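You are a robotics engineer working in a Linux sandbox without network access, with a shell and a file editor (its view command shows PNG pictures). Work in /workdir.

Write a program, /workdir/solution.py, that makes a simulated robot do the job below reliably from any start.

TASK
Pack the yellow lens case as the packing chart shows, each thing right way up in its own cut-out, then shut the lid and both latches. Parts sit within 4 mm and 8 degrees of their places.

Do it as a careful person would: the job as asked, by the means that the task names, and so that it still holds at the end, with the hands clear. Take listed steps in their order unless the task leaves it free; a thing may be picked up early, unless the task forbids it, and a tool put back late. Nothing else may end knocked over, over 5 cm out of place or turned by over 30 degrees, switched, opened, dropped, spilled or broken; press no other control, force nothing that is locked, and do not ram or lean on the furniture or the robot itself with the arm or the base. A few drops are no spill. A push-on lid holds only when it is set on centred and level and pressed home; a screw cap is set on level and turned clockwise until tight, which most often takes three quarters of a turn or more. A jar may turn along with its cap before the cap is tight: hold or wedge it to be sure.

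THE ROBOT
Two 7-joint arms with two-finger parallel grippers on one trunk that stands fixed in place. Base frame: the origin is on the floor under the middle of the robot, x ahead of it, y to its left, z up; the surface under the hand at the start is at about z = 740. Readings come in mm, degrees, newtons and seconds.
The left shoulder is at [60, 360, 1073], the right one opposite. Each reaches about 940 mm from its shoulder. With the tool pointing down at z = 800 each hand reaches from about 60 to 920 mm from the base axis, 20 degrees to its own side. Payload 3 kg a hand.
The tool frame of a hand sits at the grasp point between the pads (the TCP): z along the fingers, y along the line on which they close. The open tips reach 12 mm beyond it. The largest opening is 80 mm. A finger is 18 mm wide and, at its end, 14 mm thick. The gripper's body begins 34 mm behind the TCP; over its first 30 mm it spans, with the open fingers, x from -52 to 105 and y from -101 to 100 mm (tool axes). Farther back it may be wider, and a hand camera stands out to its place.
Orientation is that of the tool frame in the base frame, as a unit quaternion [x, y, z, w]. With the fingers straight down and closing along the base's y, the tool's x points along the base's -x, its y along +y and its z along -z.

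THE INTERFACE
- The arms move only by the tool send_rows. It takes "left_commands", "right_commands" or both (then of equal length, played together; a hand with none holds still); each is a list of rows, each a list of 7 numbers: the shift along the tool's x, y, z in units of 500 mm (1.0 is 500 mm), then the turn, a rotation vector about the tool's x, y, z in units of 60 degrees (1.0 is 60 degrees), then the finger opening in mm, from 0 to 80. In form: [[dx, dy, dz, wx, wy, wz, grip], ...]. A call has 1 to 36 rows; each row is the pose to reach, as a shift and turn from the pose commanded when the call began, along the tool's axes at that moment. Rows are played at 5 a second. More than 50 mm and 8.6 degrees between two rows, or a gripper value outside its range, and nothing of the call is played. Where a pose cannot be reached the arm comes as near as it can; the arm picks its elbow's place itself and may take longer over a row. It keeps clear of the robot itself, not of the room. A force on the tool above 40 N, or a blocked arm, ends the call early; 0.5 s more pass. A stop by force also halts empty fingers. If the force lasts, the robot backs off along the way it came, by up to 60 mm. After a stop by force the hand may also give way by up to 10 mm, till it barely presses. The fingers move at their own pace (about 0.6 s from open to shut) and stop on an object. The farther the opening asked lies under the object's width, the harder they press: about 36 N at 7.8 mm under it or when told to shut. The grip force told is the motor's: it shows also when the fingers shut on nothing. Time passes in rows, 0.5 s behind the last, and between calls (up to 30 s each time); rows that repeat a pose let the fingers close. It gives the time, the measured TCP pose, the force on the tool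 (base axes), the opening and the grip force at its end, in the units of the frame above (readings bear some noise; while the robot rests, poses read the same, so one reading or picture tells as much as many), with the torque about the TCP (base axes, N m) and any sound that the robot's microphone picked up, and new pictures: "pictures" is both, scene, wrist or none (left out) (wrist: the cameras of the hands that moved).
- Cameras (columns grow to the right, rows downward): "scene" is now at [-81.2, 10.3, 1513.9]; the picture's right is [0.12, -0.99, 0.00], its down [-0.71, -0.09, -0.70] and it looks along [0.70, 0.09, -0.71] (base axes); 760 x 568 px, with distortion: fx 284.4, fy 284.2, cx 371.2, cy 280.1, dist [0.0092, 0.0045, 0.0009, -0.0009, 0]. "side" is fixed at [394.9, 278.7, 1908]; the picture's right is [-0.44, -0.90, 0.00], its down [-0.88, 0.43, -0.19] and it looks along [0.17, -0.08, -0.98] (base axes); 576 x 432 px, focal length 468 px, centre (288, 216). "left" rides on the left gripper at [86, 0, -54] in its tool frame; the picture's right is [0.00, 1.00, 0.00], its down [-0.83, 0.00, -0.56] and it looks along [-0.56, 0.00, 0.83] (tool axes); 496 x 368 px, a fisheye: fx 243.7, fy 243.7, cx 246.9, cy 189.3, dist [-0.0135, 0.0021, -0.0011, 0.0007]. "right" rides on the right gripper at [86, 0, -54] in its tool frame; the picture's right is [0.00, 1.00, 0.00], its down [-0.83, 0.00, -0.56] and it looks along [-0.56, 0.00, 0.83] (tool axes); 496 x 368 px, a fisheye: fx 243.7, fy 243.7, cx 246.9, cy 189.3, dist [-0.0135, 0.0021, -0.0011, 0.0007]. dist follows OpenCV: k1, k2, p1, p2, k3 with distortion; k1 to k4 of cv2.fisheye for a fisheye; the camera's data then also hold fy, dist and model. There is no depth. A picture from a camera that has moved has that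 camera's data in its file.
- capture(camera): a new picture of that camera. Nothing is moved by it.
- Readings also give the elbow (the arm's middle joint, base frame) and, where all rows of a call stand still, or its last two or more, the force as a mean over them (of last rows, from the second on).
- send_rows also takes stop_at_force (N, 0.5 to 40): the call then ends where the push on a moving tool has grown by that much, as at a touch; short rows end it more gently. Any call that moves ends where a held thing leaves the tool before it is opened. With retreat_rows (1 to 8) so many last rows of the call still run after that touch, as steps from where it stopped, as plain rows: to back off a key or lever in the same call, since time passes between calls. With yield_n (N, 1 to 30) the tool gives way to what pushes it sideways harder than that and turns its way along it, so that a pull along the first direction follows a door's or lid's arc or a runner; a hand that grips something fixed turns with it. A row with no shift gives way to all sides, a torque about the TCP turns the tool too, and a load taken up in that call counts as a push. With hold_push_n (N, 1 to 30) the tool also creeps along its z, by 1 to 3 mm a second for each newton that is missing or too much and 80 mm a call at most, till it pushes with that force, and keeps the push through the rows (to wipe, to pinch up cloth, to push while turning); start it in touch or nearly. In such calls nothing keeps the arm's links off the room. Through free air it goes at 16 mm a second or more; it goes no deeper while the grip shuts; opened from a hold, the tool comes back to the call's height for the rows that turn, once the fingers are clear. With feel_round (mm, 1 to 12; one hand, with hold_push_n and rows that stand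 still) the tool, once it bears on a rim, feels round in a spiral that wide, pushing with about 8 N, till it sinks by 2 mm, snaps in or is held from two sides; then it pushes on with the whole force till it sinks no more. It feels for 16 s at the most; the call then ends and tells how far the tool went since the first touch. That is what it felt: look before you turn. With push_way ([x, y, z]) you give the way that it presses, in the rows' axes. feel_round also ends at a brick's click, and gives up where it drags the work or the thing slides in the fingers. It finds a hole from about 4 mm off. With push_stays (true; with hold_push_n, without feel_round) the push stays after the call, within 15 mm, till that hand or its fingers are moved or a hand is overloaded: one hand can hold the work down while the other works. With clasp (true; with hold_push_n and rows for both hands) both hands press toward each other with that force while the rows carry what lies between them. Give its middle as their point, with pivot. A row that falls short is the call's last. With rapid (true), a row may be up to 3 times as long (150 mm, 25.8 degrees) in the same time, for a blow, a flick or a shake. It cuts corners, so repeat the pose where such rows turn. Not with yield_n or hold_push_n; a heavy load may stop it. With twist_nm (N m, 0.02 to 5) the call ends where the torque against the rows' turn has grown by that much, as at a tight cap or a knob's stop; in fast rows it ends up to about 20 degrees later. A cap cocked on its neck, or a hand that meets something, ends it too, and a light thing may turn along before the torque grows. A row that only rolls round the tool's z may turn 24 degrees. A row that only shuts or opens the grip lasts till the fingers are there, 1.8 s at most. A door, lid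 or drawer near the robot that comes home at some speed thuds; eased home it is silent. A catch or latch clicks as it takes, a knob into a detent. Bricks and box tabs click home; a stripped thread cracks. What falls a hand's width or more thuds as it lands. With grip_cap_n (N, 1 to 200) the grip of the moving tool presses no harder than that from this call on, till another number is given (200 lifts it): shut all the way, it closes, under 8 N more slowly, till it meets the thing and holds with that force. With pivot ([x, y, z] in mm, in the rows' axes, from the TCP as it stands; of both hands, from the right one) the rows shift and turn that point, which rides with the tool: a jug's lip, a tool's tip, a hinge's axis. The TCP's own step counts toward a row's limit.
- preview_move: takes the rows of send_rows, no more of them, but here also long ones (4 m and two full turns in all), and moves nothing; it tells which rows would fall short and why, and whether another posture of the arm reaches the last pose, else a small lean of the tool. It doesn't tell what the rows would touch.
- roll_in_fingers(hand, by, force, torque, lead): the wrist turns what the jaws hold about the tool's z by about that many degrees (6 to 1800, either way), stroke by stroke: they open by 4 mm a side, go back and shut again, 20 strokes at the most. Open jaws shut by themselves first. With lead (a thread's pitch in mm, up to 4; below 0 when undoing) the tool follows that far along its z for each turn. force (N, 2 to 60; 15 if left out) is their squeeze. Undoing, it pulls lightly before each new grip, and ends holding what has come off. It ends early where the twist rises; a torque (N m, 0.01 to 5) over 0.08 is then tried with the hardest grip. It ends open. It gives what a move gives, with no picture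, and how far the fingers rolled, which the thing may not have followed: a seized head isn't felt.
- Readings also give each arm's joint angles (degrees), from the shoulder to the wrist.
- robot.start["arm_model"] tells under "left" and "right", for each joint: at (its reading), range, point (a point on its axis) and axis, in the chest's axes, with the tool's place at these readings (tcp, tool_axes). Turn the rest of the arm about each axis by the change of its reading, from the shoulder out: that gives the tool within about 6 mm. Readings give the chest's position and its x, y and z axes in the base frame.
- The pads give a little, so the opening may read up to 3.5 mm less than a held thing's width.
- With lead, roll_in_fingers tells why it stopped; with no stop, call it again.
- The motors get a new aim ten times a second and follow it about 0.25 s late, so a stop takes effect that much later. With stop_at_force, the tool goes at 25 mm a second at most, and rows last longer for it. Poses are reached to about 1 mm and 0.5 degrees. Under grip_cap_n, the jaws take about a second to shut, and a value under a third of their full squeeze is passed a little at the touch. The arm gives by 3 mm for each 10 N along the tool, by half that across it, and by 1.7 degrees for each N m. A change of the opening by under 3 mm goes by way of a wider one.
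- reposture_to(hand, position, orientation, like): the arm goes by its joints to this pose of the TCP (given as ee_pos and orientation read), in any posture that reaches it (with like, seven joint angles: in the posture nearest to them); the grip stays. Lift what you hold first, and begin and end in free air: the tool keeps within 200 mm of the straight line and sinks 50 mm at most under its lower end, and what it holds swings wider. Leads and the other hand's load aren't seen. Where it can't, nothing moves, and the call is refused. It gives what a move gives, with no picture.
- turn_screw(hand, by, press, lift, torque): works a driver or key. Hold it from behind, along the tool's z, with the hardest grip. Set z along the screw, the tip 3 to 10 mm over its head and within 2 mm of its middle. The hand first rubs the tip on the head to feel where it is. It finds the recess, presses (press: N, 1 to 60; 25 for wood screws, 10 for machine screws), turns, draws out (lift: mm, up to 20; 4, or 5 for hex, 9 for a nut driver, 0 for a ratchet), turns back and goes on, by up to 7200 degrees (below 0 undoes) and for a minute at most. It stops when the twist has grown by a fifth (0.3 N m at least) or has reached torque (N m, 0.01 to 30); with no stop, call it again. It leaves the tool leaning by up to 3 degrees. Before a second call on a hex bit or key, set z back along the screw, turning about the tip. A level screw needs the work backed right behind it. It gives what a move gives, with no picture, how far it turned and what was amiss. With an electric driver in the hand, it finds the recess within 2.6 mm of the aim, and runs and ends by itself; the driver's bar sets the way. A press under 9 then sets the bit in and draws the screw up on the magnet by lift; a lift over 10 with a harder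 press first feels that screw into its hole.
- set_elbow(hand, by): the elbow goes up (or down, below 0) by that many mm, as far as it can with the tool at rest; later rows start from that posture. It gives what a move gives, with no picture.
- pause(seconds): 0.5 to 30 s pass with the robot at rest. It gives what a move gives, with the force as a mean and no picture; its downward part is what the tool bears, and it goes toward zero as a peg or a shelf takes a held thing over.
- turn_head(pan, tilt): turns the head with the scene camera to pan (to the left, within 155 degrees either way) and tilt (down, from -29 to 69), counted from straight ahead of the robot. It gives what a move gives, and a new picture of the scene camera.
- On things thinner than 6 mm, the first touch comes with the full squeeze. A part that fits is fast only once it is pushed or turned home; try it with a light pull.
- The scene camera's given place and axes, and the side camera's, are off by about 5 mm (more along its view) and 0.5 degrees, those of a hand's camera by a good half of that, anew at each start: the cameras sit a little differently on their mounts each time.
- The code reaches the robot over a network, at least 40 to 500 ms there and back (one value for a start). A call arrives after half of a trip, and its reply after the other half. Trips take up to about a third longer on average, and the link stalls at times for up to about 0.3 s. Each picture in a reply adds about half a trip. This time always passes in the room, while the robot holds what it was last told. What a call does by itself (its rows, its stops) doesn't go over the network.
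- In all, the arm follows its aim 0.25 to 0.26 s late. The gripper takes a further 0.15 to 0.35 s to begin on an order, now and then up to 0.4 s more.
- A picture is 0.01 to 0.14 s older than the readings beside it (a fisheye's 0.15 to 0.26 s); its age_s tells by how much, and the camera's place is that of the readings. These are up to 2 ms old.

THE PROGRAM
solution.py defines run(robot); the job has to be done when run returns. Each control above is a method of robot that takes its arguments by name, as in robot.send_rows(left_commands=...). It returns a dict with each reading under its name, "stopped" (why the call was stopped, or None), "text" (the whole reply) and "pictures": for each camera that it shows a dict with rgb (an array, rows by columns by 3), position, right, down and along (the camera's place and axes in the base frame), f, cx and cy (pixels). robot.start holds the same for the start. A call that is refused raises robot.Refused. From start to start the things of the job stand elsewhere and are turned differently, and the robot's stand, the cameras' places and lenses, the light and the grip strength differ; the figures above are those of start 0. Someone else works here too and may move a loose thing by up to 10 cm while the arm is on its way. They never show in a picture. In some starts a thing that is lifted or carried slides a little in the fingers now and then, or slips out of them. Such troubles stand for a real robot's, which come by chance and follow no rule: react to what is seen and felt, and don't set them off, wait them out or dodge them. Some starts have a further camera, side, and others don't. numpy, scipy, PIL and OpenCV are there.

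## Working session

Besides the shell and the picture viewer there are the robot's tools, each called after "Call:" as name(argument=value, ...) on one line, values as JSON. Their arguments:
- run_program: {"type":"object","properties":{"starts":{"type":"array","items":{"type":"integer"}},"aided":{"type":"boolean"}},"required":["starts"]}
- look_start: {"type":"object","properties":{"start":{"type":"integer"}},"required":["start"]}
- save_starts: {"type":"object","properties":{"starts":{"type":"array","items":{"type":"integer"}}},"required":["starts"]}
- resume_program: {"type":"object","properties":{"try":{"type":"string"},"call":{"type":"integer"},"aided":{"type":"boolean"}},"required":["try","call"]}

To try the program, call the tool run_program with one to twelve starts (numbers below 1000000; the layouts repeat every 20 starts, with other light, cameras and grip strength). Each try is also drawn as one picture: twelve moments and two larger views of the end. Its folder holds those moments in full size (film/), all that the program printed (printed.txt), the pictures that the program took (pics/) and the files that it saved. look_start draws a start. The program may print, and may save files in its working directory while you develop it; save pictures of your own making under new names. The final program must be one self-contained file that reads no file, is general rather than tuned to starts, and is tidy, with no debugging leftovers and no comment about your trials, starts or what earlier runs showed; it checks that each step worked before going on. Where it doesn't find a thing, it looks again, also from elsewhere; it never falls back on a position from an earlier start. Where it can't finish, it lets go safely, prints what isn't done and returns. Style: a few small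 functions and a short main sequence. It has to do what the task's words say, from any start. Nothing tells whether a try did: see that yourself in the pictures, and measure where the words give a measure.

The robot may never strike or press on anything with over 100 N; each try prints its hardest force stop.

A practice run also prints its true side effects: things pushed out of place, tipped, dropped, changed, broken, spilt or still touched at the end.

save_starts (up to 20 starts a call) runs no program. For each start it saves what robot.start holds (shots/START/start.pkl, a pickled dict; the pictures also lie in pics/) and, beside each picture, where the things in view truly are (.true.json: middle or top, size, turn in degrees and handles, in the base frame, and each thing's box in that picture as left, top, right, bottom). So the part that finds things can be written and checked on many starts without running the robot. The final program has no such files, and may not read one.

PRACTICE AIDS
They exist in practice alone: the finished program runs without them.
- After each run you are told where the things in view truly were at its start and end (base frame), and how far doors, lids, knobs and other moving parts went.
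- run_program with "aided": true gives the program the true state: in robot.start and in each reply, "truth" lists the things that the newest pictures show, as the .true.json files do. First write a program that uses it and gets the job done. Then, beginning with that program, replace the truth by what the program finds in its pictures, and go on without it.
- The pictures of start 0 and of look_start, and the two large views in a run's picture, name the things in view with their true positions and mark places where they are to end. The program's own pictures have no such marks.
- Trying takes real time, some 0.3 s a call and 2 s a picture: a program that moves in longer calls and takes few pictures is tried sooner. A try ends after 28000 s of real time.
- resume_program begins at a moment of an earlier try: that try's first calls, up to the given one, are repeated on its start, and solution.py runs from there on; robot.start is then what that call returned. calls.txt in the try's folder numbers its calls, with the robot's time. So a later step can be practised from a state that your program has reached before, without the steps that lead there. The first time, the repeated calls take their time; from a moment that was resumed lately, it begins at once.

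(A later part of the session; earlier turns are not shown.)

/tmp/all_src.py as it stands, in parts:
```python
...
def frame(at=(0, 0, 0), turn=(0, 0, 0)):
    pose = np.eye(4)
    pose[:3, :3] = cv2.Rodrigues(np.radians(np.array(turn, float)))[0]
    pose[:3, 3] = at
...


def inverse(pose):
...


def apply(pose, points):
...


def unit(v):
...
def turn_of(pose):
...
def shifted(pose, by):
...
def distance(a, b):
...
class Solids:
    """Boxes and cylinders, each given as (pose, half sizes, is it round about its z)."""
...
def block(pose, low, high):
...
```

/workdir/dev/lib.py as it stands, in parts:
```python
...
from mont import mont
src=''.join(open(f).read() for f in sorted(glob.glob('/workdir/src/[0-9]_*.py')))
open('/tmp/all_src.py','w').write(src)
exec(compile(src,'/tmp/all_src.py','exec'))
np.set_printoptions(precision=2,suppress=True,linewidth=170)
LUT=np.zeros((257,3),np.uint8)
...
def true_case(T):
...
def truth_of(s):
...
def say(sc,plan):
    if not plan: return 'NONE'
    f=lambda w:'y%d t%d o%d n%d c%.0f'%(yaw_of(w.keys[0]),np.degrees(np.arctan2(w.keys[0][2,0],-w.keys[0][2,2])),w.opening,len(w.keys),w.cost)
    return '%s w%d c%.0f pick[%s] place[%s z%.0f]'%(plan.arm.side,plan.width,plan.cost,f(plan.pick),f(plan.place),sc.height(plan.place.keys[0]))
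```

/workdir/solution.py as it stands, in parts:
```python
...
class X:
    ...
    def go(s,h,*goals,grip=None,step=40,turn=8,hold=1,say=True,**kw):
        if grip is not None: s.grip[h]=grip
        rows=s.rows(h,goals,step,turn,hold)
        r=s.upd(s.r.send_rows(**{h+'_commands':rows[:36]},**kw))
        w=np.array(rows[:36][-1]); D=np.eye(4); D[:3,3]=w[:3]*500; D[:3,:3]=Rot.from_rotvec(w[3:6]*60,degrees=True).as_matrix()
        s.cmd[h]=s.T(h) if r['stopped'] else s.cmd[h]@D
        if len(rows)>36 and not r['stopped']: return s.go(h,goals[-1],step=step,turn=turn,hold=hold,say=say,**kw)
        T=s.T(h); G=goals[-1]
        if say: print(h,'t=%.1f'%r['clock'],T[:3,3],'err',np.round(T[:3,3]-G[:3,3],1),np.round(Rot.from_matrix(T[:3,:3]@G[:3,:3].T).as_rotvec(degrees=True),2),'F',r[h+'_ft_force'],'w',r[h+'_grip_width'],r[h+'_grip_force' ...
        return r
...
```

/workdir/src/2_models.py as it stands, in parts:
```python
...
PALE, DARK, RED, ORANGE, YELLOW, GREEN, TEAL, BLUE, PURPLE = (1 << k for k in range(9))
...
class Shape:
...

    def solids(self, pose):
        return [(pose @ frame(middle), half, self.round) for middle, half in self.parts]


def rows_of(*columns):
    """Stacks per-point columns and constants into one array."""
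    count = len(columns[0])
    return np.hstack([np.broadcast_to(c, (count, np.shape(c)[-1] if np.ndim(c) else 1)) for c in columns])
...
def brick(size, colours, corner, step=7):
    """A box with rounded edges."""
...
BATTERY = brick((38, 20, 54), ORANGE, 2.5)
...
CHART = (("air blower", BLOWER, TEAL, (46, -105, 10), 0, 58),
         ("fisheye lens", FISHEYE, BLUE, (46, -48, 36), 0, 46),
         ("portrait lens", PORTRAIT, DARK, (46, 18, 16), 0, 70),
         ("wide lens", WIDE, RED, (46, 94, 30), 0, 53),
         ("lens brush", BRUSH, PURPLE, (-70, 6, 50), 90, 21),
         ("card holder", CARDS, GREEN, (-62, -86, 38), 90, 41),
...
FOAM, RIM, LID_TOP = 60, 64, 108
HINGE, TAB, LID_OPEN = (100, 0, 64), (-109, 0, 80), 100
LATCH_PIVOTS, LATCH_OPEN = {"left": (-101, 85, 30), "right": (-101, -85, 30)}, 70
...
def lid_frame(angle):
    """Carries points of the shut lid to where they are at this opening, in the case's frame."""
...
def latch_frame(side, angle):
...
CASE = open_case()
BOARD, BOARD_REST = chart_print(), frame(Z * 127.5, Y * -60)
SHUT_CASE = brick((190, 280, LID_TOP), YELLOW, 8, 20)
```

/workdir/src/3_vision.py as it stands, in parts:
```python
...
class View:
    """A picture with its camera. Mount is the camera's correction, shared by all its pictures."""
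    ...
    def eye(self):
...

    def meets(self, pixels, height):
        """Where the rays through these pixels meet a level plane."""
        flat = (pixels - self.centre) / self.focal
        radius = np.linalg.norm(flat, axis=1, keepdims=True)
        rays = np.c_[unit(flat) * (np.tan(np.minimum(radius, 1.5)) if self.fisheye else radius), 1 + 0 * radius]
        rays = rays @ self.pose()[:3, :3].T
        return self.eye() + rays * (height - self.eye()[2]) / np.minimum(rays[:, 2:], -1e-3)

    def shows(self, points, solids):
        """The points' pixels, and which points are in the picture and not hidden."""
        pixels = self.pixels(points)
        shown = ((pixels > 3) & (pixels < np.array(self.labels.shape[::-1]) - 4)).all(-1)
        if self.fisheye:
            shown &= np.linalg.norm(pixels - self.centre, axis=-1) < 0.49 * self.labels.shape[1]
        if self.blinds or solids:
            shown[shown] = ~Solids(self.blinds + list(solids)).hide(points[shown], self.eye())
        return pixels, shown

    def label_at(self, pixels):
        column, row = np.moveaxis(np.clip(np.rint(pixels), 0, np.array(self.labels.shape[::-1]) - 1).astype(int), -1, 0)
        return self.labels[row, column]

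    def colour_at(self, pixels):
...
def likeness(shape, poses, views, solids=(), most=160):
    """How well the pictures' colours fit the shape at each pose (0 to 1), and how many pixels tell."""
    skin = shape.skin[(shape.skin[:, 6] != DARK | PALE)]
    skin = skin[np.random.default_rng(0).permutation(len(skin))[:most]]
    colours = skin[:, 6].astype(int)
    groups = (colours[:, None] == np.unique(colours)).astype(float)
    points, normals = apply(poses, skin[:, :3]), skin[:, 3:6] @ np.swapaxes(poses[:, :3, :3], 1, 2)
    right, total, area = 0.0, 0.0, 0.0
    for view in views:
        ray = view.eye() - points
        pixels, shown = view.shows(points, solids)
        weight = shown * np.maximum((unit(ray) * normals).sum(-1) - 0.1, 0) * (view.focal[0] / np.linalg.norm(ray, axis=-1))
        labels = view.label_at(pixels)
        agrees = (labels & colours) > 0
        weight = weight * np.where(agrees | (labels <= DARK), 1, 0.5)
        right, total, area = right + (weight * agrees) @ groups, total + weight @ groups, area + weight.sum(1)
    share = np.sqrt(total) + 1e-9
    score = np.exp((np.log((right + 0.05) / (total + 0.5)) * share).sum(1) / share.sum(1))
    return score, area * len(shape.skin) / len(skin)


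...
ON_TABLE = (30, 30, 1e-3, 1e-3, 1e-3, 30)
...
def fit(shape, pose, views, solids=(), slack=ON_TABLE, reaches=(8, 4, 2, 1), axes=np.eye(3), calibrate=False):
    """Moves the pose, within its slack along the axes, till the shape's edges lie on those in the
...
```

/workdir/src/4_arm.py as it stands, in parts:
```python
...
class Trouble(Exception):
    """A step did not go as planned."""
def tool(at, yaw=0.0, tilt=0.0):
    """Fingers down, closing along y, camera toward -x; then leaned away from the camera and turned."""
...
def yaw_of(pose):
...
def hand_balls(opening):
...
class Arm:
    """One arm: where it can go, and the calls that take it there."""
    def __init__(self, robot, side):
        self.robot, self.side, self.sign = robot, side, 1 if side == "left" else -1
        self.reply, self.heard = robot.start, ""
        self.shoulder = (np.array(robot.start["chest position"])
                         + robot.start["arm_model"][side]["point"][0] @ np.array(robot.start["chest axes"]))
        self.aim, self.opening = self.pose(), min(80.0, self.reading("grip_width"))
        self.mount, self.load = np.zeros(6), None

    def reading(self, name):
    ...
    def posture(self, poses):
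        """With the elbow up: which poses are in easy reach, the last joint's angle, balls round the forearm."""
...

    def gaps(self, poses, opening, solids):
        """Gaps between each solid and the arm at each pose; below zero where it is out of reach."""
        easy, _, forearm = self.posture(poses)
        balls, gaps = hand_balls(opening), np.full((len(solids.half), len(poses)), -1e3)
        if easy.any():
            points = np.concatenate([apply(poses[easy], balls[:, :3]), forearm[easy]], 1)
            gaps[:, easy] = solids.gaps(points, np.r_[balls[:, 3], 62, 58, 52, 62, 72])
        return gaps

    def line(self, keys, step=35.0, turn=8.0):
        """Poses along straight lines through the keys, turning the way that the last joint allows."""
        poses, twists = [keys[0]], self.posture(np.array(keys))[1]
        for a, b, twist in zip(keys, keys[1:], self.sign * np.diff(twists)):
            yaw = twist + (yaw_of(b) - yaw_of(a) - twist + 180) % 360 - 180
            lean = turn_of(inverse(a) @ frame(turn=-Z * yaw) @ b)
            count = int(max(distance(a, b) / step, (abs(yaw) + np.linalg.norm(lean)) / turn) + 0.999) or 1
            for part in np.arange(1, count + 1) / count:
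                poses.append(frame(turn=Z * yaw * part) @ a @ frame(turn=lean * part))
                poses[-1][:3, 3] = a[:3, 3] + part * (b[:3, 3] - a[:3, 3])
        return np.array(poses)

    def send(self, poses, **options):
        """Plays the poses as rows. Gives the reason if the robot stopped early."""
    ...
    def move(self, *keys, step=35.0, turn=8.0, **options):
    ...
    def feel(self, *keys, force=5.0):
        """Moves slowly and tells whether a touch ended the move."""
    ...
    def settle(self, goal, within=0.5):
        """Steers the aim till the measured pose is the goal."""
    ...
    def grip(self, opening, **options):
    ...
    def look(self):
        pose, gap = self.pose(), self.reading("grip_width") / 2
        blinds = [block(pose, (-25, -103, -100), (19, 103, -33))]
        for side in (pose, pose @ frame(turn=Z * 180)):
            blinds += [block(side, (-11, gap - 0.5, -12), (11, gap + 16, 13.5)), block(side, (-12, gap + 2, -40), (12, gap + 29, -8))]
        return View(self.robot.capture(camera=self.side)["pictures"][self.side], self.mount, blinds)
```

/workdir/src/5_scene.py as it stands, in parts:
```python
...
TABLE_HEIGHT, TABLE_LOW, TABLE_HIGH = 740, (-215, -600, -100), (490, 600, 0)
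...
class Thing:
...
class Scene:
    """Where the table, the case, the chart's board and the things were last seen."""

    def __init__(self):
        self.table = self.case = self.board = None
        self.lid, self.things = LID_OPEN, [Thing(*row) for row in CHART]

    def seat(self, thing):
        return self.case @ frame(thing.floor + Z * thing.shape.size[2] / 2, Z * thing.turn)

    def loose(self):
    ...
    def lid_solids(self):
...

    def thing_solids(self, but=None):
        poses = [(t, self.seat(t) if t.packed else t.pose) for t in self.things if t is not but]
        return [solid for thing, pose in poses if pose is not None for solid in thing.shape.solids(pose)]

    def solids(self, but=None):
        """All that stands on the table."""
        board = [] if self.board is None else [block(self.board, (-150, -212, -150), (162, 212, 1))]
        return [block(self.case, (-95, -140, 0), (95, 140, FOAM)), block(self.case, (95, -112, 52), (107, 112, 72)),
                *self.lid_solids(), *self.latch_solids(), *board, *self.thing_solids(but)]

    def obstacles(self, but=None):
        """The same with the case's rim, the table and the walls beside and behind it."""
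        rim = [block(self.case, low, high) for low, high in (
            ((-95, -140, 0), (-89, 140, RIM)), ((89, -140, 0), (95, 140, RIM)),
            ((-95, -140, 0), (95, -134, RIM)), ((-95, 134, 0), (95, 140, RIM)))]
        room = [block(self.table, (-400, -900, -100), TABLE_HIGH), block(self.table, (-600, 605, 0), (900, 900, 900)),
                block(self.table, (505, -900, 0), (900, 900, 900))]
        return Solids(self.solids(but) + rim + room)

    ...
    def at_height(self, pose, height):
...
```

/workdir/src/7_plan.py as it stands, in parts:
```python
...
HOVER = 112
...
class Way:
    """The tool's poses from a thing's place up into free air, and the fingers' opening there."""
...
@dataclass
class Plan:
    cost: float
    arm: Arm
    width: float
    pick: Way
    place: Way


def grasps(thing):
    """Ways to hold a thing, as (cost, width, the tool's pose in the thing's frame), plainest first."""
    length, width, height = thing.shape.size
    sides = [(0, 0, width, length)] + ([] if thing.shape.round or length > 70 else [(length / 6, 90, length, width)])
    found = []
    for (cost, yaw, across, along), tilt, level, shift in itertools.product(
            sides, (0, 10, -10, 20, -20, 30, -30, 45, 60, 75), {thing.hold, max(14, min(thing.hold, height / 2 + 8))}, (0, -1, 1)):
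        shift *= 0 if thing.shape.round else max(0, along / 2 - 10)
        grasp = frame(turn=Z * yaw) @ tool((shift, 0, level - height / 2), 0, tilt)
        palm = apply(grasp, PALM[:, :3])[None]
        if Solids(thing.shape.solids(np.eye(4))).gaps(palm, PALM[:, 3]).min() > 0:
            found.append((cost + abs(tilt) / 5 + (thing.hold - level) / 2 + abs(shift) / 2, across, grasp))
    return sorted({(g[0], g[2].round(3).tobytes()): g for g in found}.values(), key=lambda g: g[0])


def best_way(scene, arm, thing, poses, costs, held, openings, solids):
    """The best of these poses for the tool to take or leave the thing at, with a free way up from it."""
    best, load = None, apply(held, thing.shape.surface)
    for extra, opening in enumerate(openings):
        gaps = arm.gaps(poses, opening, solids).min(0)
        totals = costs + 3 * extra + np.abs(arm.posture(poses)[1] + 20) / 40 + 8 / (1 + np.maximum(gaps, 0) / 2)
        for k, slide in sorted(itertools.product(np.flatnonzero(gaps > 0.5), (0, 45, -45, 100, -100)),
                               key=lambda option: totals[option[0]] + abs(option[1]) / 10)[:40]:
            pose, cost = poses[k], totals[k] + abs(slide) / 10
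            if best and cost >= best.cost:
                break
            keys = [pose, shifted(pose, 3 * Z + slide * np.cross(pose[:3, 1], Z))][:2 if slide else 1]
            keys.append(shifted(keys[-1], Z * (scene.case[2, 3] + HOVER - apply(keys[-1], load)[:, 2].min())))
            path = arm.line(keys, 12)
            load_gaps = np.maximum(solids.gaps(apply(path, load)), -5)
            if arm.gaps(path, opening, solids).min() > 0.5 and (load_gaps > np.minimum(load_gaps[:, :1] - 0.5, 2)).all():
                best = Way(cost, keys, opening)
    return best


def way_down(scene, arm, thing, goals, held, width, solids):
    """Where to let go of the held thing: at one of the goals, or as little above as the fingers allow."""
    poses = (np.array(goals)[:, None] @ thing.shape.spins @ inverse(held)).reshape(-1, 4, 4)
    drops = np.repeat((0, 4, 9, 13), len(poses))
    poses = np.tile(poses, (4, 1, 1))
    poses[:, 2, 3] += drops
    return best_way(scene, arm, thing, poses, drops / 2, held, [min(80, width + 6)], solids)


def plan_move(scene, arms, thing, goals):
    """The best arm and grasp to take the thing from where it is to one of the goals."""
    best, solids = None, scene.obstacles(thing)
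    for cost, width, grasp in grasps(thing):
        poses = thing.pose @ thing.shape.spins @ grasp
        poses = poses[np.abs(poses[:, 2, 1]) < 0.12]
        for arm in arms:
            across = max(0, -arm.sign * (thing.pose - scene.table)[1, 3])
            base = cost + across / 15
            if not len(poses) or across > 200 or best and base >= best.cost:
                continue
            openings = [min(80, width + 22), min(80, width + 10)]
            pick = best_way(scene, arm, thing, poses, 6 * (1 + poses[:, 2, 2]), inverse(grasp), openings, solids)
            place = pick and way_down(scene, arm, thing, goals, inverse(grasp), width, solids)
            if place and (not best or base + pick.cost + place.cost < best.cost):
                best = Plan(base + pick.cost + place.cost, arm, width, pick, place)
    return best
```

```bash
cd /workdir
python3 - <<'E'
p='/workdir/src/2_models.py'; s=open(p).read()
s=s.replace('''    def solids(self, pose):
        return [(pose @ frame(middle), half, self.round) for middle, half in self.parts]''','''    def solids(self, pose, margin=0):
        return [(pose @ frame(middle), np.add(half, margin), self.round) for middle, half in self.parts]''')
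s=s.replace("(-109, 0, 80), 100","np.array([-112, 0, 80]), 100")
s=s.replace("SHUT_CASE = brick((190, 280, LID_TOP), YELLOW, 8, 20)","SHUT_CASE, LATCH = brick((190, 280, LID_TOP), YELLOW, 8, 20), brick((6, 30, 44), DARK, 1)")
open(p,'w').write(s)

p='/workdir/src/3_vision.py'; s=open(p).read()
s=s.replace('''    def meets(self, pixels, height):''','''    def XX''')
a=s.index('    def XX'); b=s.index('    def shows(')
s=s[:a]+s[b:]
s=s.replace('''    def label_at(self, pixels):
        column, row = np.moveaxis(np.clip(np.rint(pixels), 0, np.array(self.labels.shape[::-1]) - 1).astype(int), -1, 0)
        return self.labels[row, column]
''','''    def index(self, pixels):
        whole = np.clip(np.rint(pixels), 0, np.array(self.labels.shape[::-1]) - 1).astype(int)
        return whole[..., 1], whole[..., 0]

    def label_at(self, pixels):
        return self.labels[self.index(pixels)]

    def votes(self, colour, points, solids):
        """1 for the points that show close to this colour, -0.6 for those that show far from it."""
        pixels, shown = self.shows(points, solids)
        away = cv2.distanceTransform((self.labels != colour).astype(np.uint8), cv2.DIST_L2, 3)[self.index(pixels)]
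        return shown * np.where(away * np.linalg.norm(points - self.eye(), axis=1) < 18 * self.focal[0], 1, -0.6)
''')
s=s.replace("return score, area * len(shape.skin) / len(skin)","return score, area / len(skin)")
s=s.replace("and how many pixels tell.","and how well it shows (0 to about 1).")
s=s.rstrip()+'''


def grid(low, high, step):
    """Level points from one corner to the other."""
    ticks = [np.arange(a, b + 1e-6, step) for a, b in zip(low[:2], high[:2])]
    return np.stack(np.meshgrid(*ticks, [low[2]]), -1).reshape(-1, 3)


def scattered(rest, spots, yaws):
    """The resting pose, turned to each yaw and set down at each spot."""
    poses = np.repeat([frame(turn=Z * yaw) @ rest for yaw in yaws], len(spots), 0)
    poses[:, :3, 3] += np.tile(spots, (len(yaws), 1))
    return poses


def follow(shape, pose, views, solids=(), slack=ON_TABLE, **options):
    """The fitted pose and its quality, from 0 to 1."""
    if shape.round and pose[2, 2] > 0.99 and "axes" not in options:
        slack = (*slack[:5], 1e-3)
    pose, share = fit(shape, pose, views, solids, slack, **options)
    return pose, np.sqrt(share) * likeness(shape, pose[None], views, solids)[0][0]


def search(shape, poses, views, solids=(), step=8, tries=4):
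    """Refines the likeliest of these poses. Gives the best one and its quality."""
    def merit(poses, most):
        score, seen = np.hstack([likeness(shape, poses[k:k + 2000], views, solids, most) for k in range(0, len(poses), 2000)])
        return score * seen / (seen + 0.03)

    found, merits = [(None, 0.0)], merit(poses, 60) if len(poses) else np.zeros(1)
    while len(found) <= tries and merits.max() > 0.25:
        pose = poses[merits.argmax()]
        merits[(np.linalg.norm((poses - pose)[:, :3, 3], axis=1) < 2.5 * step) & ((poses[:, :3, 0] @ pose[:3, 0])**2 > 0.7)] = 0
        for size in (step, step / 2):
            near = scattered(shifted(pose, -pose[:3, 3]), pose[:3, 3] + grid((-size, -size, 0), (size, size), size / 2),
                             np.linspace(-8, 8, 5) * size / step)
            pose = near[merit(near, 120).argmax()]
        found.append(follow(shape, pose, views, solids))
    return max(found, key=lambda pair: pair[1])


'''
open(p,'w').write(s)

p='/workdir/src/4_arm.py'; s=open(p).read()
a=s.index('    def gaps(self, poses'); b=s.index('    def line(')
s=s[:a]+'''    def balls(self, poses, opening):
        """Middles and radii of balls that cover the hand and the forearm at each pose."""
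        hand = hand_balls(opening)
        return (np.concatenate([apply(poses, hand[:, :3]), self.posture(poses)[2]], 1),
                np.r_[hand[:, 3], 62, 58, 52, 62, 72])

    def solids(self):
        """The arm as it stands, for the other one to keep clear of."""
        middles, radii = self.balls(self.aim[None], self.opening)
        return [block(self.aim, (-25, -103, -100), (25, 103, -30)), block(self.aim, (-45, -92, -160), (45, 92, -100)),
                *[(frame(middle), (radius,) * 3, True) for middle, radius in zip(middles[0], radii) if radius > 20]]

'''+s[b:]
open(p,'w').write(s)

p='/workdir/src/5_scene.py'; s=open(p).read()
s=s.replace('''    def thing_solids(self, but=None):''','''    def thing_solids(self, but=None, margin=0):''').replace("thing.shape.solids(pose)]","thing.shape.solids(pose, margin)]")
s=s.replace('''    def solids(self, but=None):
        """All that stands on the table."""''','''    def solids(self, but=None, margin=0):
        """All that stands on the table."""''').replace("*self.thing_solids(but)]","*self.thing_solids(but, margin)]")
s=s.replace("return Solids(self.solids(but) + rim + room)","return Solids(self.solids(but) + rim + room + self.holder)")
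s=s.replace("self.lid, self.things = LID_OPEN, [Thing(*row) for row in CHART]","self.lid, self.holder, self.things = LID_OPEN, [], [Thing(*row) for row in CHART]")
s=s.rstrip()+'''

    def find_case(self, views):
        spots = grid((300, -400, TABLE_HEIGHT), (900, 400), 20) if self.case is None else self.case[:3, 3] + grid(
            (-120, -120, 0), (120, 120), 15)
        pose, quality = search(CASE, scattered(np.eye(4), spots, range(-40, 41, 10)), views, step=16, tries=2)
        if quality > 0.35:
            self.case = pose
        return quality > 0.35

    def follow_case(self, views, but=None, extra=()):
        """Refits the case, which slides easily. Tells whether it was seen."""
        solids = [*self.thing_solids(but, 3), *self.lid_solids(), *extra]
        pose, quality = follow(CASE, self.case, views, solids, (5, 5, 1e-3, 1e-3, 1e-3, 2), reaches=(5, 2, 1))
        if quality > 0.5:
            self.case = pose
        return quality > 0.5

    def find_board(self, views):
        self.board = None
        poses = scattered(BOARD_REST, apply(self.table, grid((150, -450, 0), (450, 450), 15)), range(-20, 21, 10))
        pose, quality = search(BOARD, poses, views, self.solids(), step=12)
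        self.board = pose if quality > 0.3 else None

    def find(self, thing, views):
        """Searches the table for a thing."""
        solids, rest = self.solids(thing), frame(Z * thing.shape.size[2] / 2)
        spots = apply(self.table, grid((*TABLE_LOW[:2], 0), TABLE_HIGH, 8))
        spots = spots[sum(view.votes(thing.colour, spots + rest[:3, 3], solids) for view in views) > 0]
        spots = spots[Solids(solids).gaps((spots + rest[:3, 3])[:, None]).min(0) > thing.shape.size[1] / 2 - 6]
        poses = scattered(rest, spots, [0] if thing.shape.round else range(0, 180, 15))
        pose, quality = search(thing.shape, poses, views, solids)
        note("find", thing.name, len(spots), quality, None if pose is None else (pose - self.case)[:3, 3])
        if quality > 0.5:
            thing.pose = pose

    def find_missing(self, views):
        """Searches for the things whose place is not known, the plainest colours last. Tells whether all are known now."""
        for thing in sorted(self.loose(), key=lambda t: (t.colour == DARK, -t.shape.size[1])):
            if thing.pose is None:
                self.find(thing, views)
        twins = [t for t in self.loose() if t.shape is BATTERY and t.pose is not None]
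        for thing, pose in zip(twins, sorted((t.pose for t in twins), key=lambda pose: -pose[1, 3])):
            thing.pose = pose
        return all(thing.pose is not None for thing in self.loose())

    def follow_things(self, view):
        """Refits the loose things that show well, and forgets the places that they have left."""
        for thing in [t for t in self.loose() if t.pose is not None]:
            solids = self.solids(thing)
            (score,), (seen,) = likeness(thing.shape, thing.pose[None], [view], solids)
            if seen > 0.12:
                pose, quality = follow(thing.shape, thing.pose, [view], solids)
                note("follow", thing.name, score, seen, quality, (pose - thing.pose)[:3, 3])
                thing.pose = pose if quality > 0.55 else thing.pose if score > 0.55 else None


'''
open(p,'w').write(s)

p='/workdir/src/7_plan.py'; s=open(p).read()
s=s.replace("(0, 10, -10, 20, -20, 30, -30, 45, 60, 75)","(0, 10, -10, 20, -20, 30, -30, 45, 60)").replace("(0, -1, 1)):","(0, -0.5, 0.5, -1, 1)):")
a=s.index('def best_way('); b=s.index('def way_down(')
s=s[:a]+'''def best_way(scene, arm, thing, poses, costs, held, openings, solids):
    """The best of these poses for the tool to take or leave the thing at, with a free way up from it."""
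    best, load = None, apply(held, thing.shape.surface)
    easy, twists, _ = arm.posture(poses)
    poses, costs = poses[easy], (costs + np.abs(twists + 20) / 40)[easy]
    for extra, opening in enumerate(openings if easy.any() else ()):
        gaps = solids.gaps(*arm.balls(poses, opening)).min(0)
        totals = costs + 3 * extra + 8 / (1 + np.maximum(gaps, 0) / 2)
        options = [(totals[k] + abs(slide) / 8, k, slide) for k in np.flatnonzero(gaps > 0.5) for slide in (0, 45, -45)]
        for cost, k, slide in sorted(options)[:30]:
            if best and cost >= best.cost:
                break
            keys = [poses[k], shifted(poses[k], 3 * Z + slide * np.cross(poses[k, :3, 1], Z))][:2 if slide else 1]
            keys.append(shifted(keys[-1], Z * (scene.case[2, 3] + HOVER - apply(keys[-1], load)[:, 2].min())))
            path = arm.line(keys, 12)
            load_gaps = np.maximum(solids.gaps(apply(path, load)), -5)
            if (arm.posture(path)[0].all() and solids.gaps(*arm.balls(path, opening)).min() > 0.5
                    and (load_gaps > np.minimum(load_gaps[:, :1] - 0.5, 2)).all()):
                best = Way(cost, keys, opening)
    return best


'''+s[b:]
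s=s.rstrip()+'''


def free_places(scene, arms, thing):
    """A few free places on the table from which the thing can go straight into its cut-out."""
    spots = apply(scene.table, grid((-140, -400, 0), (60, 400), 40))
    room = scene.obstacles(thing).gaps((spots + 55 * Z)[:, None] + np.array([0 * Z, -30 * Z]), 0)
    room = np.delete(room, -3 - len(scene.holder), 0).min(0)
    costs = np.linalg.norm(spots - (thing.pose + scene.case)[:3, 3] / 2, axis=1) / 4 - np.minimum(room, 130)
    places, stood = [], thing.pose
    for spot in spots[np.argsort(costs)[:12]]:
        for pose in scattered(frame(Z * thing.shape.size[2] / 2), [spot], [0] if thing.shape.round else (0, 45, 90, 135)):
            thing.pose = pose
            plan = plan_move(scene, arms, thing, [scene.seat(thing)], 25)
            places += [pose] if plan else []
        if len(places) >= 4:
            break
    thing.pose = stood
    return places


def route(scene, arm, goal, solids):
    """Key poses of a free way to the goal: straight, over the top or round the front."""
    def via(pose, height, front):
        raised = scene.at_height(pose, max(height, scene.height(pose)))
        return raised, shifted(raised, X * min(0, front - (pose - scene.case)[0, 3]))

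    def fault(keys):
        path = arm.line(keys, 25)
        gaps = solids.gaps(*arm.balls(path, arm.opening))
        if arm.load is not None:
            gaps = np.minimum(gaps, solids.gaps(apply(path, arm.load)))
        return (np.minimum(gaps[:, [0, -1]].min(1), 20) - 2 - gaps.min(1)).clip(0).max() + (~arm.posture(path)[0]).sum() / 2

    ways = [[arm.aim, *via(arm.aim, height, front), *via(goal, height, front)[::-1], goal]
            for height in (0, 230, 340) for front in (1e3, 0, -110)]
    ways = [[key for key, last in zip(keys, [None] + keys) if last is None or not np.allclose(key, last)] for keys in ways]
    keys = min(ways, key=lambda keys: 30 * fault(keys) + len(arm.line(keys)))
    if fault(keys) > 15:
        raise Trouble(f"no free way for the {arm.side} arm")
    return keys[1:] or [goal]


'''
s=s.replace('''def plan_move(scene, arms, thing, goals):''','''def plan_move(scene, arms, thing, goals, limit=60):''')
s=s.replace('''            if not len(poses) or across > 200 or best and base >= best.cost:''','''            if not len(poses) or across > 200 or base >= limit:''')
s=s.replace('''            if place and (not best or base + pick.cost + place.cost < best.cost):
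                best = Plan(base + pick.cost + place.cost, arm, width, pick, place)''','''            if place and base + pick.cost + place.cost < limit:
                limit = base + pick.cost + place.cost
                best = Plan(arm, width, pick, place)''')
s=s.replace('''class Plan:
    cost: float
''','''class Plan:
''')
open(p,'w').write(s)
E
sed -i "s/'%s w%d c%.0f pick\[%s\] place\[%s z%.0f\]'%(plan.arm.side,plan.width,plan.cost,/'%s w%d pick[%s] place[%s z%.0f]'%(plan.arm.side,plan.width,/" dev/lib.py
cat > src/8_steps.py <<'E'
# ------------------------------------------------------------------------------------- steps

# Tool poses of the left hand for pictures, as (place, yaw, tilt) in the case's frame; the right one's are mirrored.
CASE_VIEWS = (((-40, 20, 200), 0, 10), ((-40, 30, 190), -90, 25), ((-50, -20, 200), 80, -10))
TABLE_VIEWS = (((-20, 320, 310), 0, 15), ((160, 220, 320), -120, 0))
MORE_VIEWS = (((-90, 60, 260), 0, 25), ((110, 400, 320), -60, 20), ((260, 130, 330), -90, 15), ((-110, 330, 220), 30, 20))


class Job:
    """The robot's two arms at work in the scene."""

    def __init__(self, robot):
        self.robot, self.scene = robot, Scene()
        self.arms = [Arm(robot, "left"), Arm(robot, "right")]
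        self.busy, self.latched = set(self.arms), set()

    def other(self, arm):
        return self.arms[arm is self.arms[0]]

    def park(self, arm):
        if arm in self.busy:
            rest = tool((arm.shoulder[0] + 320, self.scene.table[1, 3] + arm.sign * 440, self.scene.table[2, 3] + 350))
            arm.move(*route(self.scene, arm, rest, self.scene.obstacles()))
            self.busy.discard(arm)

    def travel(self, arm, goal, but=None):
        if not self.scene.holder:
            self.park(self.other(arm))
        self.busy.add(arm)
        arm.move(*route(self.scene, arm, goal, self.scene.obstacles(but)))

    def look_from(self, arm, view):
        """A picture from this view, or from as near to it as the arm comes."""
        (x, y, z), yaw, tilt = view
        pose = self.scene.case @ tool((x, arm.sign * y, z), arm.sign * yaw, tilt)
        outward = unit((pose[:3, 3] - arm.shoulder) * (1, 1, 0))
        poses = np.array([shifted(pose, outward * by) for by in sorted(range(-200, 201, 20), key=abs)])
        self.travel(arm, poses[arm.posture(poses)[0].argmax()])
        return arm.look()


def find_case(job):
    """Finds the case roughly, then from close by, which also corrects the hand cameras' mounts."""
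    scene = job.scene
    views = [View(picture, np.zeros(6)) for picture in job.robot.start["pictures"].values()]
    pans = [0, 25, -25]
    while not scene.find_case(views):
        if not pans:
            raise Trouble("the case is not to be seen")
        views = [View(job.robot.turn_head(pan=pans.pop(0), tilt=50)["pictures"]["scene"], np.zeros(6))]
    scene.table, views = scene.case, []
    for arm in job.arms:
        arm.move(scene.at_height(arm.aim, max(340, scene.height(arm.aim))))
    for arm in job.arms:
        views += [job.look_from(arm, view) for view in CASE_VIEWS]
    scene.find_case(views)
    scene.case, quality = follow(CASE, scene.case, views, slack=(10, 10, 2, 1e-3, 1e-3, 5), reaches=(8, 4, 2, 1, 1), calibrate=True)
    scene.table = scene.case
    note("case", quality, scene.case[:3, 3], turn_of(scene.case), [arm.mount for arm in job.arms])
    if quality < 0.5:
        raise Trouble("the case does not show clearly")
    return views


def survey(job, views=()):
    """Looks over the table, from more and more places, till the chart and all loose things are found."""
    scene, views = job.scene, list(views)
    for group in (TABLE_VIEWS, MORE_VIEWS[:2], MORE_VIEWS[2:]):
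        for arm in sorted(job.arms, key=lambda arm: arm not in job.busy):
            views += [job.look_from(arm, view) for view in group]
        if scene.board is None:
            scene.find_board(views)
        if scene.find_missing(views) and scene.board is not None:
            return
    missing = [thing.name for thing in scene.loose() if thing.pose is None]
    raise Trouble("not found: " + ", ".join(missing or ["the chart"]))


def take(job, thing, plan, goals):
    """Grips the thing and lifts it. Gives the plan that was followed and the thing's pose in the tool's frame."""
    scene, arm = job.scene, plan.arm
    for _ in range(3):
        arm.opening = plan.pick.opening
        job.travel(arm, plan.pick.keys[-1])
        view, before = arm.look(), thing.pose
        scene.follow_things(view)
        if not scene.find_missing([view]):
            raise Trouble("something is no longer where it was")
        plan = plan_move(scene, [arm], thing, goals)
        if not plan:
            raise Trouble(f"the {thing.name} cannot be taken as planned")
        if distance(before, thing.pose) < 8:
            break
    arm.opening = plan.pick.opening
    if not np.allclose(arm.aim[:3, :3], plan.pick.keys[-1][:3, :3], atol=0.1) or distance(arm.aim, plan.pick.keys[-1]) > 5:
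        job.travel(arm, plan.pick.keys[-1])
    arm.retreat, grasp = plan.pick.keys[1:], inverse(thing.pose) @ plan.pick.keys[0]
    if arm.feel(*plan.pick.keys[::-1]):
        raise Trouble(f"the hand touched something on its way to the {thing.name}")
    view = arm.look()
    pose, quality = follow(thing.shape, thing.pose, [view], scene.solids(thing), (4, 4, 1e-3, 1e-3, 1e-3, 5), reaches=(4, 2, 1))
    note("grasp", thing.name, quality, (pose - thing.pose)[:3, 3], (arm.pose() - plan.pick.keys[0])[:3, 3])
    if quality < 0.45 or distance(pose, thing.pose) > 5:
        raise Trouble(f"the {thing.name} is not between the fingers")
    seen = in_hand(arm, thing, inverse(arm.pose()) @ pose, view, (2, 2, 2, 2, 2, 2))[0]
    bias = inverse(arm.pose() @ seen) @ pose
    arm.settle(pose @ grasp, 1.5)
    width = arm.grip(0, grip_cap_n=30)
    note("width", width, plan.width)
    if abs(width - plan.width + 1) > 4:
        raise Trouble(f"the fingers did not close on the {thing.name}")
    held = inverse(grasp)
    held[[0, 2], 3] = (inverse(arm.pose()) @ pose)[[0, 2], 3]
    thing.pose, arm.load = None, apply(held, thing.shape.surface)
    arm.move(*plan.pick.keys[1:], step=20)
    arm.retreat = []
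    return plan, held, bias


def in_hand(arm, thing, held, view, slack, solids=()):
    """Fits a thing between the fingers, where it may have slid along the pads or turned on them."""
    pose, quality = follow(thing.shape, arm.pose() @ held, [view], solids, slack, axes=arm.pose()[:3, :3])
    return inverse(arm.pose()) @ pose, quality


def put(job, thing, plan, held, bias, goals, into_case):
    """Carries the held thing to a goal, lines it up by a picture, lowers it till it rests and lets go."""
    scene, arm, way = job.scene, plan.arm, plan.place
    brim = FOAM if into_case else 0
    job.travel(arm, way.keys[-1])

    def foot(pose):
        return apply(pose @ held, thing.shape.surface)[:, 2].min() - scene.case[2, 3]

    for _ in range(4):
        arm.retreat = way.keys[-1:]
        arm.feel(*way.keys[:0:-1][1:], shifted(way.keys[0], Z * (brim + 8 - foot(way.keys[0]))))
        view = arm.look()
        if arm.reading("grip_width") < plan.width - 6:
            raise Trouble(f"the {thing.name} has slipped out")
        seen, quality = in_hand(arm, thing, held @ inverse(bias), view, (8, 0.5, 8, 1, 15, 1))
        change = seen @ bias @ inverse(held)
        note("held", thing.name, quality, (seen @ bias - held)[:3, 3], turn_of(change))
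        if quality > 0.45 and (distance(seen @ bias, held) > 1.2 or np.linalg.norm(turn_of(change)) > 2):
            held = seen @ bias
        if into_case:
            before = scene.case
            ok = scene.follow_case([view], extra=thing.shape.solids(arm.pose() @ held, 2))
            note("case", ok, (scene.case - before)[:3, 3], turn_of(scene.case))
            goals = [scene.seat(thing)]
        options = (np.array(goals)[:, None] @ thing.shape.spins @ inverse(held)).reshape(-1, 4, 4)
        goal = min(options, key=lambda pose: distance(pose, arm.aim) + np.linalg.norm(turn_of(inverse(pose) @ arm.aim)))
        above = shifted(goal, Z * (brim + 4 - foot(goal)))
        arm.move(above)
        arm.settle(above)
        arm.send(arm.line([arm.aim, shifted(arm.aim, (goal - above)[:3, 3] - Z)], 3)[1:], stop_at_force=5)
        note("in", foot(arm.pose()), foot(goal), foot(way.keys[0]), arm.reply["stopped"])
        if foot(arm.pose()) < (min(foot(way.keys[0]) + 5, FOAM - 2.5) if into_case else 4):
            break
        way.keys[0] = shifted(goal, Z * (foot(way.keys[0]) - foot(goal)))
    else:
        raise Trouble(f"the {thing.name} does not go in")
    arm.grip(way.opening)
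    arm.load, thing.pose = None, goal @ held
    arm.move(*[shifted(key, (arm.aim - way.keys[0])[:3, 3] * (1, 1, 0)) @ inverse(frame(turn=turn_of(way.keys[0]))) @ frame(turn=turn_of(goal))
               for key in way.keys[1:]], step=20)
    arm.retreat = []


def is_seated(scene, thing, views):
    seat = scene.seat(thing)
    pose, quality = follow(thing.shape, seat, views, scene.solids(thing), (2, 2, 6, 2, 2, 3), reaches=(6, 3, 1))
    note("seated", thing.name, quality, (pose - seat)[:3, 3], turn_of(inverse(seat) @ pose))
    return quality > 0.45 and distance(pose, seat) < 3.5 and np.linalg.norm(turn_of(inverse(seat) @ pose)) < 7


def pack(job, thing, plan):
    scene, goals = job.scene, [job.scene.seat(thing)]
    put(job, thing, *take(job, thing, plan, goals), goals, True)
    view = plan.arm.look()
    scene.follow_case([view])
    thing.packed, thing.pose = is_seated(scene, thing, [view]), None


def restand(job, thing, plan, goals):
    put(job, thing, *take(job, thing, plan, goals), goals, False)


def arc(job, arms, spot, angles, tilts, opening):
    """An arm and its poses for leading a spot, given in the case's frame for each angle, along its arc."""
    for tilt, arm in itertools.product(tilts, arms):
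        poses = np.array([job.scene.case @ tool(spot(angle), 0, tilt) for angle in angles])
        if arm.posture(np.array([*poses, poses[0] @ frame(-40 * Z), poses[-1] @ frame(-40 * Z)]))[0].all():
            return arm, poses
    raise Trouble("out of reach")


def pinch(job, arm, pose, width):
    arm.opening = min(80, width + 24)
    job.travel(arm, pose @ frame(-40 * Z))
    arm.retreat = [arm.aim]
    if arm.feel(pose):
        raise Trouble("the hand touched something")
    arm.settle(pose, 1.2)
    if abs(arm.grip(0, grip_cap_n=15) - width) > 5:
        raise Trouble("the fingers missed")


def let_go(arm, opening):
    arm.grip(opening)
    arm.move(arm.aim @ frame(-40 * Z), step=15)
    arm.retreat = []


def tab_at(angle):
    return apply(lid_frame(angle), TAB)


def lead(arm, poses):
    """Follows an arc from wherever the aim stands at its first pose."""
    stop = arm.send([shifted(pose, (arm.aim - poses[0])[:3, 3]) for pose in [*poses[1:], poses[-1]]])
    note("lead", stop, arm.reading("ft_force"), arm.reading("grip_width"))
    if stop:
        raise Trouble(stop)


def fetch_from_behind_lid(job, thing, goals):
    """One hand holds the lid ajar while the other one brings the thing out. Tells whether there is a way."""
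    scene = job.scene
    worker = job.arms[int((thing.pose - scene.case)[1, 3] < 0)]
    for angle, limit in ((40, 15), (26, 20), (14, 60)):
        holder, poses = arc(job, [job.other(worker)], tab_at, range(LID_OPEN, angle - 1, -2), (-40, -30, -50), 80)
        scene.lid, scene.holder = angle, holder.solids(poses[-1])
        plan = plan_move(scene, [worker], thing, goals, limit)
        scene.lid, scene.holder = LID_OPEN, []
        if plan:
            break
    else:
        return False
    pinch(job, holder, poses[0], 60)
    lead(holder, poses)
    scene.lid, scene.holder = angle, holder.solids(poses[-1])
    try:
        restand(job, thing, plan, goals)
    finally:
        back_off(job, worker)
        job.park(worker)
        lead(holder, poses[::-1])
        scene.lid, scene.holder = LID_OPEN, []
        let_go(holder, 80)
    return True


def pack_next(job):
    """Packs the first thing that can go straight in; else brings one to a place from which it can."""
    scene = job.scene
    for limit in (30, 50):
        for thing in scene.loose():
            plan = plan_move(scene, job.arms, thing, [scene.seat(thing)], limit)
            if plan:
                note("plan", thing.name, plan)
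                return pack(job, thing, plan)
    for thing in scene.loose():
        goals = free_places(scene, job.arms, thing)
        plan = goals and plan_move(scene, job.arms, thing, goals)
        if plan:
            note("restand", thing.name, plan)
            return restand(job, thing, plan, goals)
        if goals and fetch_from_behind_lid(job, thing, goals):
            return None
    raise Trouble("no way to take: " + ", ".join(thing.name for thing in scene.loose()))


def back_off(job, arm):
    """Ends a step that went wrong."""
    if arm.retreat or arm.load is not None:
        if arm.opening == 0:
            arm.grip(min(80, arm.reading("grip_width") + 12))
        arm.load = None
        if arm.retreat:
            arm.send(arm.line([arm.aim, *arm.retreat], 15)[1:])
        arm.retreat = []


def pack_all(job):
    scene, troubles = job.scene, 0
    while scene.loose():
        try:
            if any(thing.pose is None for thing in scene.loose()):
                survey(job)
            pack_next(job)
        except Trouble as trouble:
            print(f"Trying again: {trouble}.")
            troubles += 1
            for arm in job.arms:
                back_off(job, arm)
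            if troubles > 3:
                raise


def shut_lid(job):
    scene = job.scene
    arms = sorted(job.arms, key=lambda arm: arm not in job.busy)
    arm, poses = arc(job, arms, tab_at, [*range(LID_OPEN, 5, -2), *range(5, -1, -1)], (-30, -40), 80)
    pinch(job, arm, poses[0], 60)
    lead(arm, poses)
    scene.lid = 0
    let_go(arm, 80)
    view = job.look_from(arm, ((-130, 0, 230), 0, 10))
    pose, quality = follow(SHUT_CASE, scene.case @ frame(Z * LID_TOP / 2), [view], slack=(10, 10, 1e-3, 1e-3, 1e-3, 5))
    note("shut", quality, (pose - scene.case)[:3, 3], turn_of(pose))


def shut_latch(job, side):
    scene = job.scene
    arms = sorted(job.arms, key=lambda arm: arm.side != side)
    arm, poses = arc(job, arms, lambda angle: apply(latch_frame(side, angle), np.array([-6, 0, 52])),
                     range(LATCH_OPEN, 1, -4), (-10, 0, -20, 15), 56)
    arm.heard = ""
    pinch(job, arm, poses[0], 32)
    arm.look()
    lead(arm, poses)
    arm.look()
    let_go(arm, 44)
    arm.look()
    note("latch", side, "click" in arm.heard)


def run(robot):
    job = Job(robot)
    try:
        survey(job, find_case(job))
        pack_all(job)
        shut_lid(job)
        for side in LATCH_PIVOTS:
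            shut_latch(job, side)
    except (Trouble, robot.Refused) as trouble:
        print(f"Not done: {trouble}.")
    for arm in job.arms:
        back_off(job, arm)
        job.park(arm)
E
python3 - <<'E'
p='/workdir/src/4_arm.py'; s=open(p).read()
a=s.index('    def solids(self):'); b=s.index('    def line(')
s=s[:a]+'''    def solids(self, pose):
        """The arm at this pose, for the other one to keep clear of."""
        middles, radii = self.balls(pose[None], 80)
        return [block(pose, (-25, -103, -100), (25, 103, -30)), block(pose, (-45, -92, -160), (45, 92, -100)),
                *[(frame(middle), (radius,) * 3, True) for middle, radius in zip(middles[0], radii) if radius > 20]]

'''+s[b:]
s=s.replace("self.mount, self.load = np.zeros(6), None","self.mount, self.load, self.retreat = np.zeros(6), None, []")
open(p,'w').write(s)
E
cat > dev/harness.py <<'E'


# ---- development harness
import pickle, traceback, time as _time
np.set_printoptions(precision=1, suppress=True, linewidth=170)
_LOG, _NOTES, _CLOCK = [], [], [0, 0.0]
def _fmt(a):
    if isinstance(a, (float, np.floating)): return '%.2f' % a
    if isinstance(a, Plan):
        f = lambda w: 'y%d t%d o%d n%d c%.0f' % (yaw_of(w.keys[0]), np.degrees(np.arctan2(w.keys[0][2, 0], -w.keys[0][2, 2])), w.opening, len(w.keys), w.cost)
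        return '%s w%d pick[%s] place[%s]' % (a.arm.side, a.width, f(a.pick), f(a.place))
    return str(a)
def note(*a):
    _NOTES.append('#%d %.0fs ' % tuple(_CLOCK) + ' '.join(map(_fmt, a)))
def _pack(r):
    r = dict(r)
    if r.get('pictures'):
        r['pictures'] = {k: dict(p, rgb=cv2.imencode('.png', p['rgb'])[1]) for k, p in r['pictures'].items()}
    return r
class _Spy:
    def __init__(s, robot):
        s._r, s.start, s.Refused = robot, robot.start, robot.Refused
        _LOG.append(('start', {}, _pack(robot.start)))
    def __getattr__(s, name):
        def call(**kw):
            r = getattr(s._r, name)(**kw)
            _LOG.append((name, kw, _pack(r))); _CLOCK[0] += 1; _CLOCK[1] = r.get('clock', _CLOCK[1])
            for l in r.get('text', '').split('\n'):
                if 'heard' in l: note(l)
            if r.get('stopped'): note('STOP', r['stopped'][:150])
            return r
        return call
_run = run
_print = print
def print(*a):
    note('PRINT', *a); _print(*a)
def run(robot):
    t = _time.process_time()
    try:
        _run(_Spy(robot))
    except Exception:
        print(traceback.format_exc()[-900:])
    note('cpu', _time.process_time() - t)
    pickle.dump(_LOG, open('log.pkl', 'wb')); open('notes.txt', 'w').write('\n'.join(_NOTES) + '\n')
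E
cat > dev/build.py <<'E'
"""build.py dev|final [extra.py]: writes /workdir/solution.py"""
import glob,re,sys
src=''.join(open(f).read() for f in sorted(glob.glob('/workdir/src/[0-9]_*.py')))
if sys.argv[1]=='dev':
    src+=''.join(open(f).read() for f in sys.argv[2:])+open('/workdir/dev/harness.py').read()
else:
    src=re.sub(r'(?m)^ *note\(.*\n','',src)
open('/workdir/solution.py','w').write(src)
compile(src,'solution.py','exec'); print(src.count('\n'),'lines')
E
sed -i "s/^np.set_printoptions/def note(*a): print(*[('%.2f'%x if isinstance(x,float) else x) for x in a])\nnp.set_printoptions/" dev/lib.py
cat > /tmp/t12.py <<'E'
exec(open('/workdir/dev/lib.py').read())
for s in range(20):
    d=pickle.load(open(f'/workdir/shots/{s}/start.pkl','rb')); C=true_case(truth_of(s))
    for cams in (list(d['pictures']),['scene','left','right']):
        sc=Scene(); t=time.time(); V=[View(d['pictures'][k],np.zeros(6)) for k in cams]; ok=sc.find_case(V)
        print(s,ok,(sc.case-C)[:3,3] if ok else '',turn_of(sc.case)[2].round(1) if ok else '',follow(CASE,sc.case,V)[1].round(2) if ok else '','%.1f'%(time.time()-t),end=' | ')
    print()
E
python3 /tmp/t12.py
```

```text
0 True [ 1.93  3.85 -0.  ] 0.1 0.51 0.7 | 0 True [22.65  3.57  0.  ] 0.2 0.44 0.5 | 
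1 True [-1.89 -4.14 -0.  ] 0.4 0.59 0.6 | 1 True [-1.68 -1.66 -0.  ] 0.3 0.64 0.5 | 
2 True [-0.15  1.21 -0.  ] 0.1 0.64 0.6 | 2 False    0.4 | 
3 True [-3.04 -0.19  0.  ] -0.2 0.62 0.6 | 3 True [15.7   0.44  0.  ] 1.3 0.37 0.5 | 
4 True [-2.34  3.03  0.  ] -0.2 0.63 0.6 | 4 True [-2.32  3.04  0.  ] -0.2 0.76 0.5 | 
5 True [2.7  0.02 0.  ] -0.1 0.58 0.6 | 5 True [ 2.88 -0.06  0.  ] -0.1 0.49 0.5 | 
6 True [ 1.43  6.98 -0.  ] -0.0 0.52 0.6 | 6 True [ 1.43  6.95 -0.  ] 0.1 0.52 0.5 | 
7 True [-2.03 -3.22  0.  ] -0.0 0.55 0.6 | 7 True [-1.35 -3.43 -0.  ] -0.1 0.53 0.5 | 
8 True [ 0.26 -5.07  0.  ] 0.1 0.53 0.6 | 8 True [11.83 -4.95  0.  ] 0.2 0.39 0.5 | 
9 True [-1.45 -2.75 -0.  ] 1.2 0.51 0.6 | 9 True [-3.13 -2.1   0.  ] 0.1 0.6 0.5 | 
10 True [-0.74 -0.43  0.  ] -0.8 0.65 0.6 | 10 False    0.5 | 
11 True [-7.8  0.8  0. ] 0.4 0.54 0.6 | 11 True [ 4.65  1.95 -0.  ] -0.1 0.58 0.5 | 
12 True [ 0.07  1.06 -0.  ] 0.0 0.56 0.6 | 12 True [-0.3   1.04 -0.  ] -0.2 0.58 0.4 | 
13 True [ 1.82 -1.02  0.  ] 0.1 0.7 0.6 | 13 True [ 9.23 -0.23  0.  ] -6.2 0.6 0.5 | 
14 True [-0.59  3.17  0.  ] -0.2 0.53 0.6 | 14 True [ 7.79  7.15 -0.  ] -0.6 0.6 0.5 | 
15 True [ 8.84  2.93 -0.  ] -0.7 0.6 0.6 | 15 True [8.78 4.07 0.  ] -1.3 0.59 0.5 | 
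16 True [-1.38 -3.27  0.  ] 0.0 0.53 0.6 | 16 False    0.4 | 
17 True [-5.68  0.22  0.  ] 0.0 0.59 0.6 | 17 False    0.4 | 
18 True [1.48 4.11 0.  ] 0.1 0.66 0.6 | 18 True [1.77 4.49 0.  ] 0.0 0.71 0.4 | 
19 True [-1.11 -0.06 -0.  ] 0.5 0.54 0.6 | 19 False    0.4 | 
```

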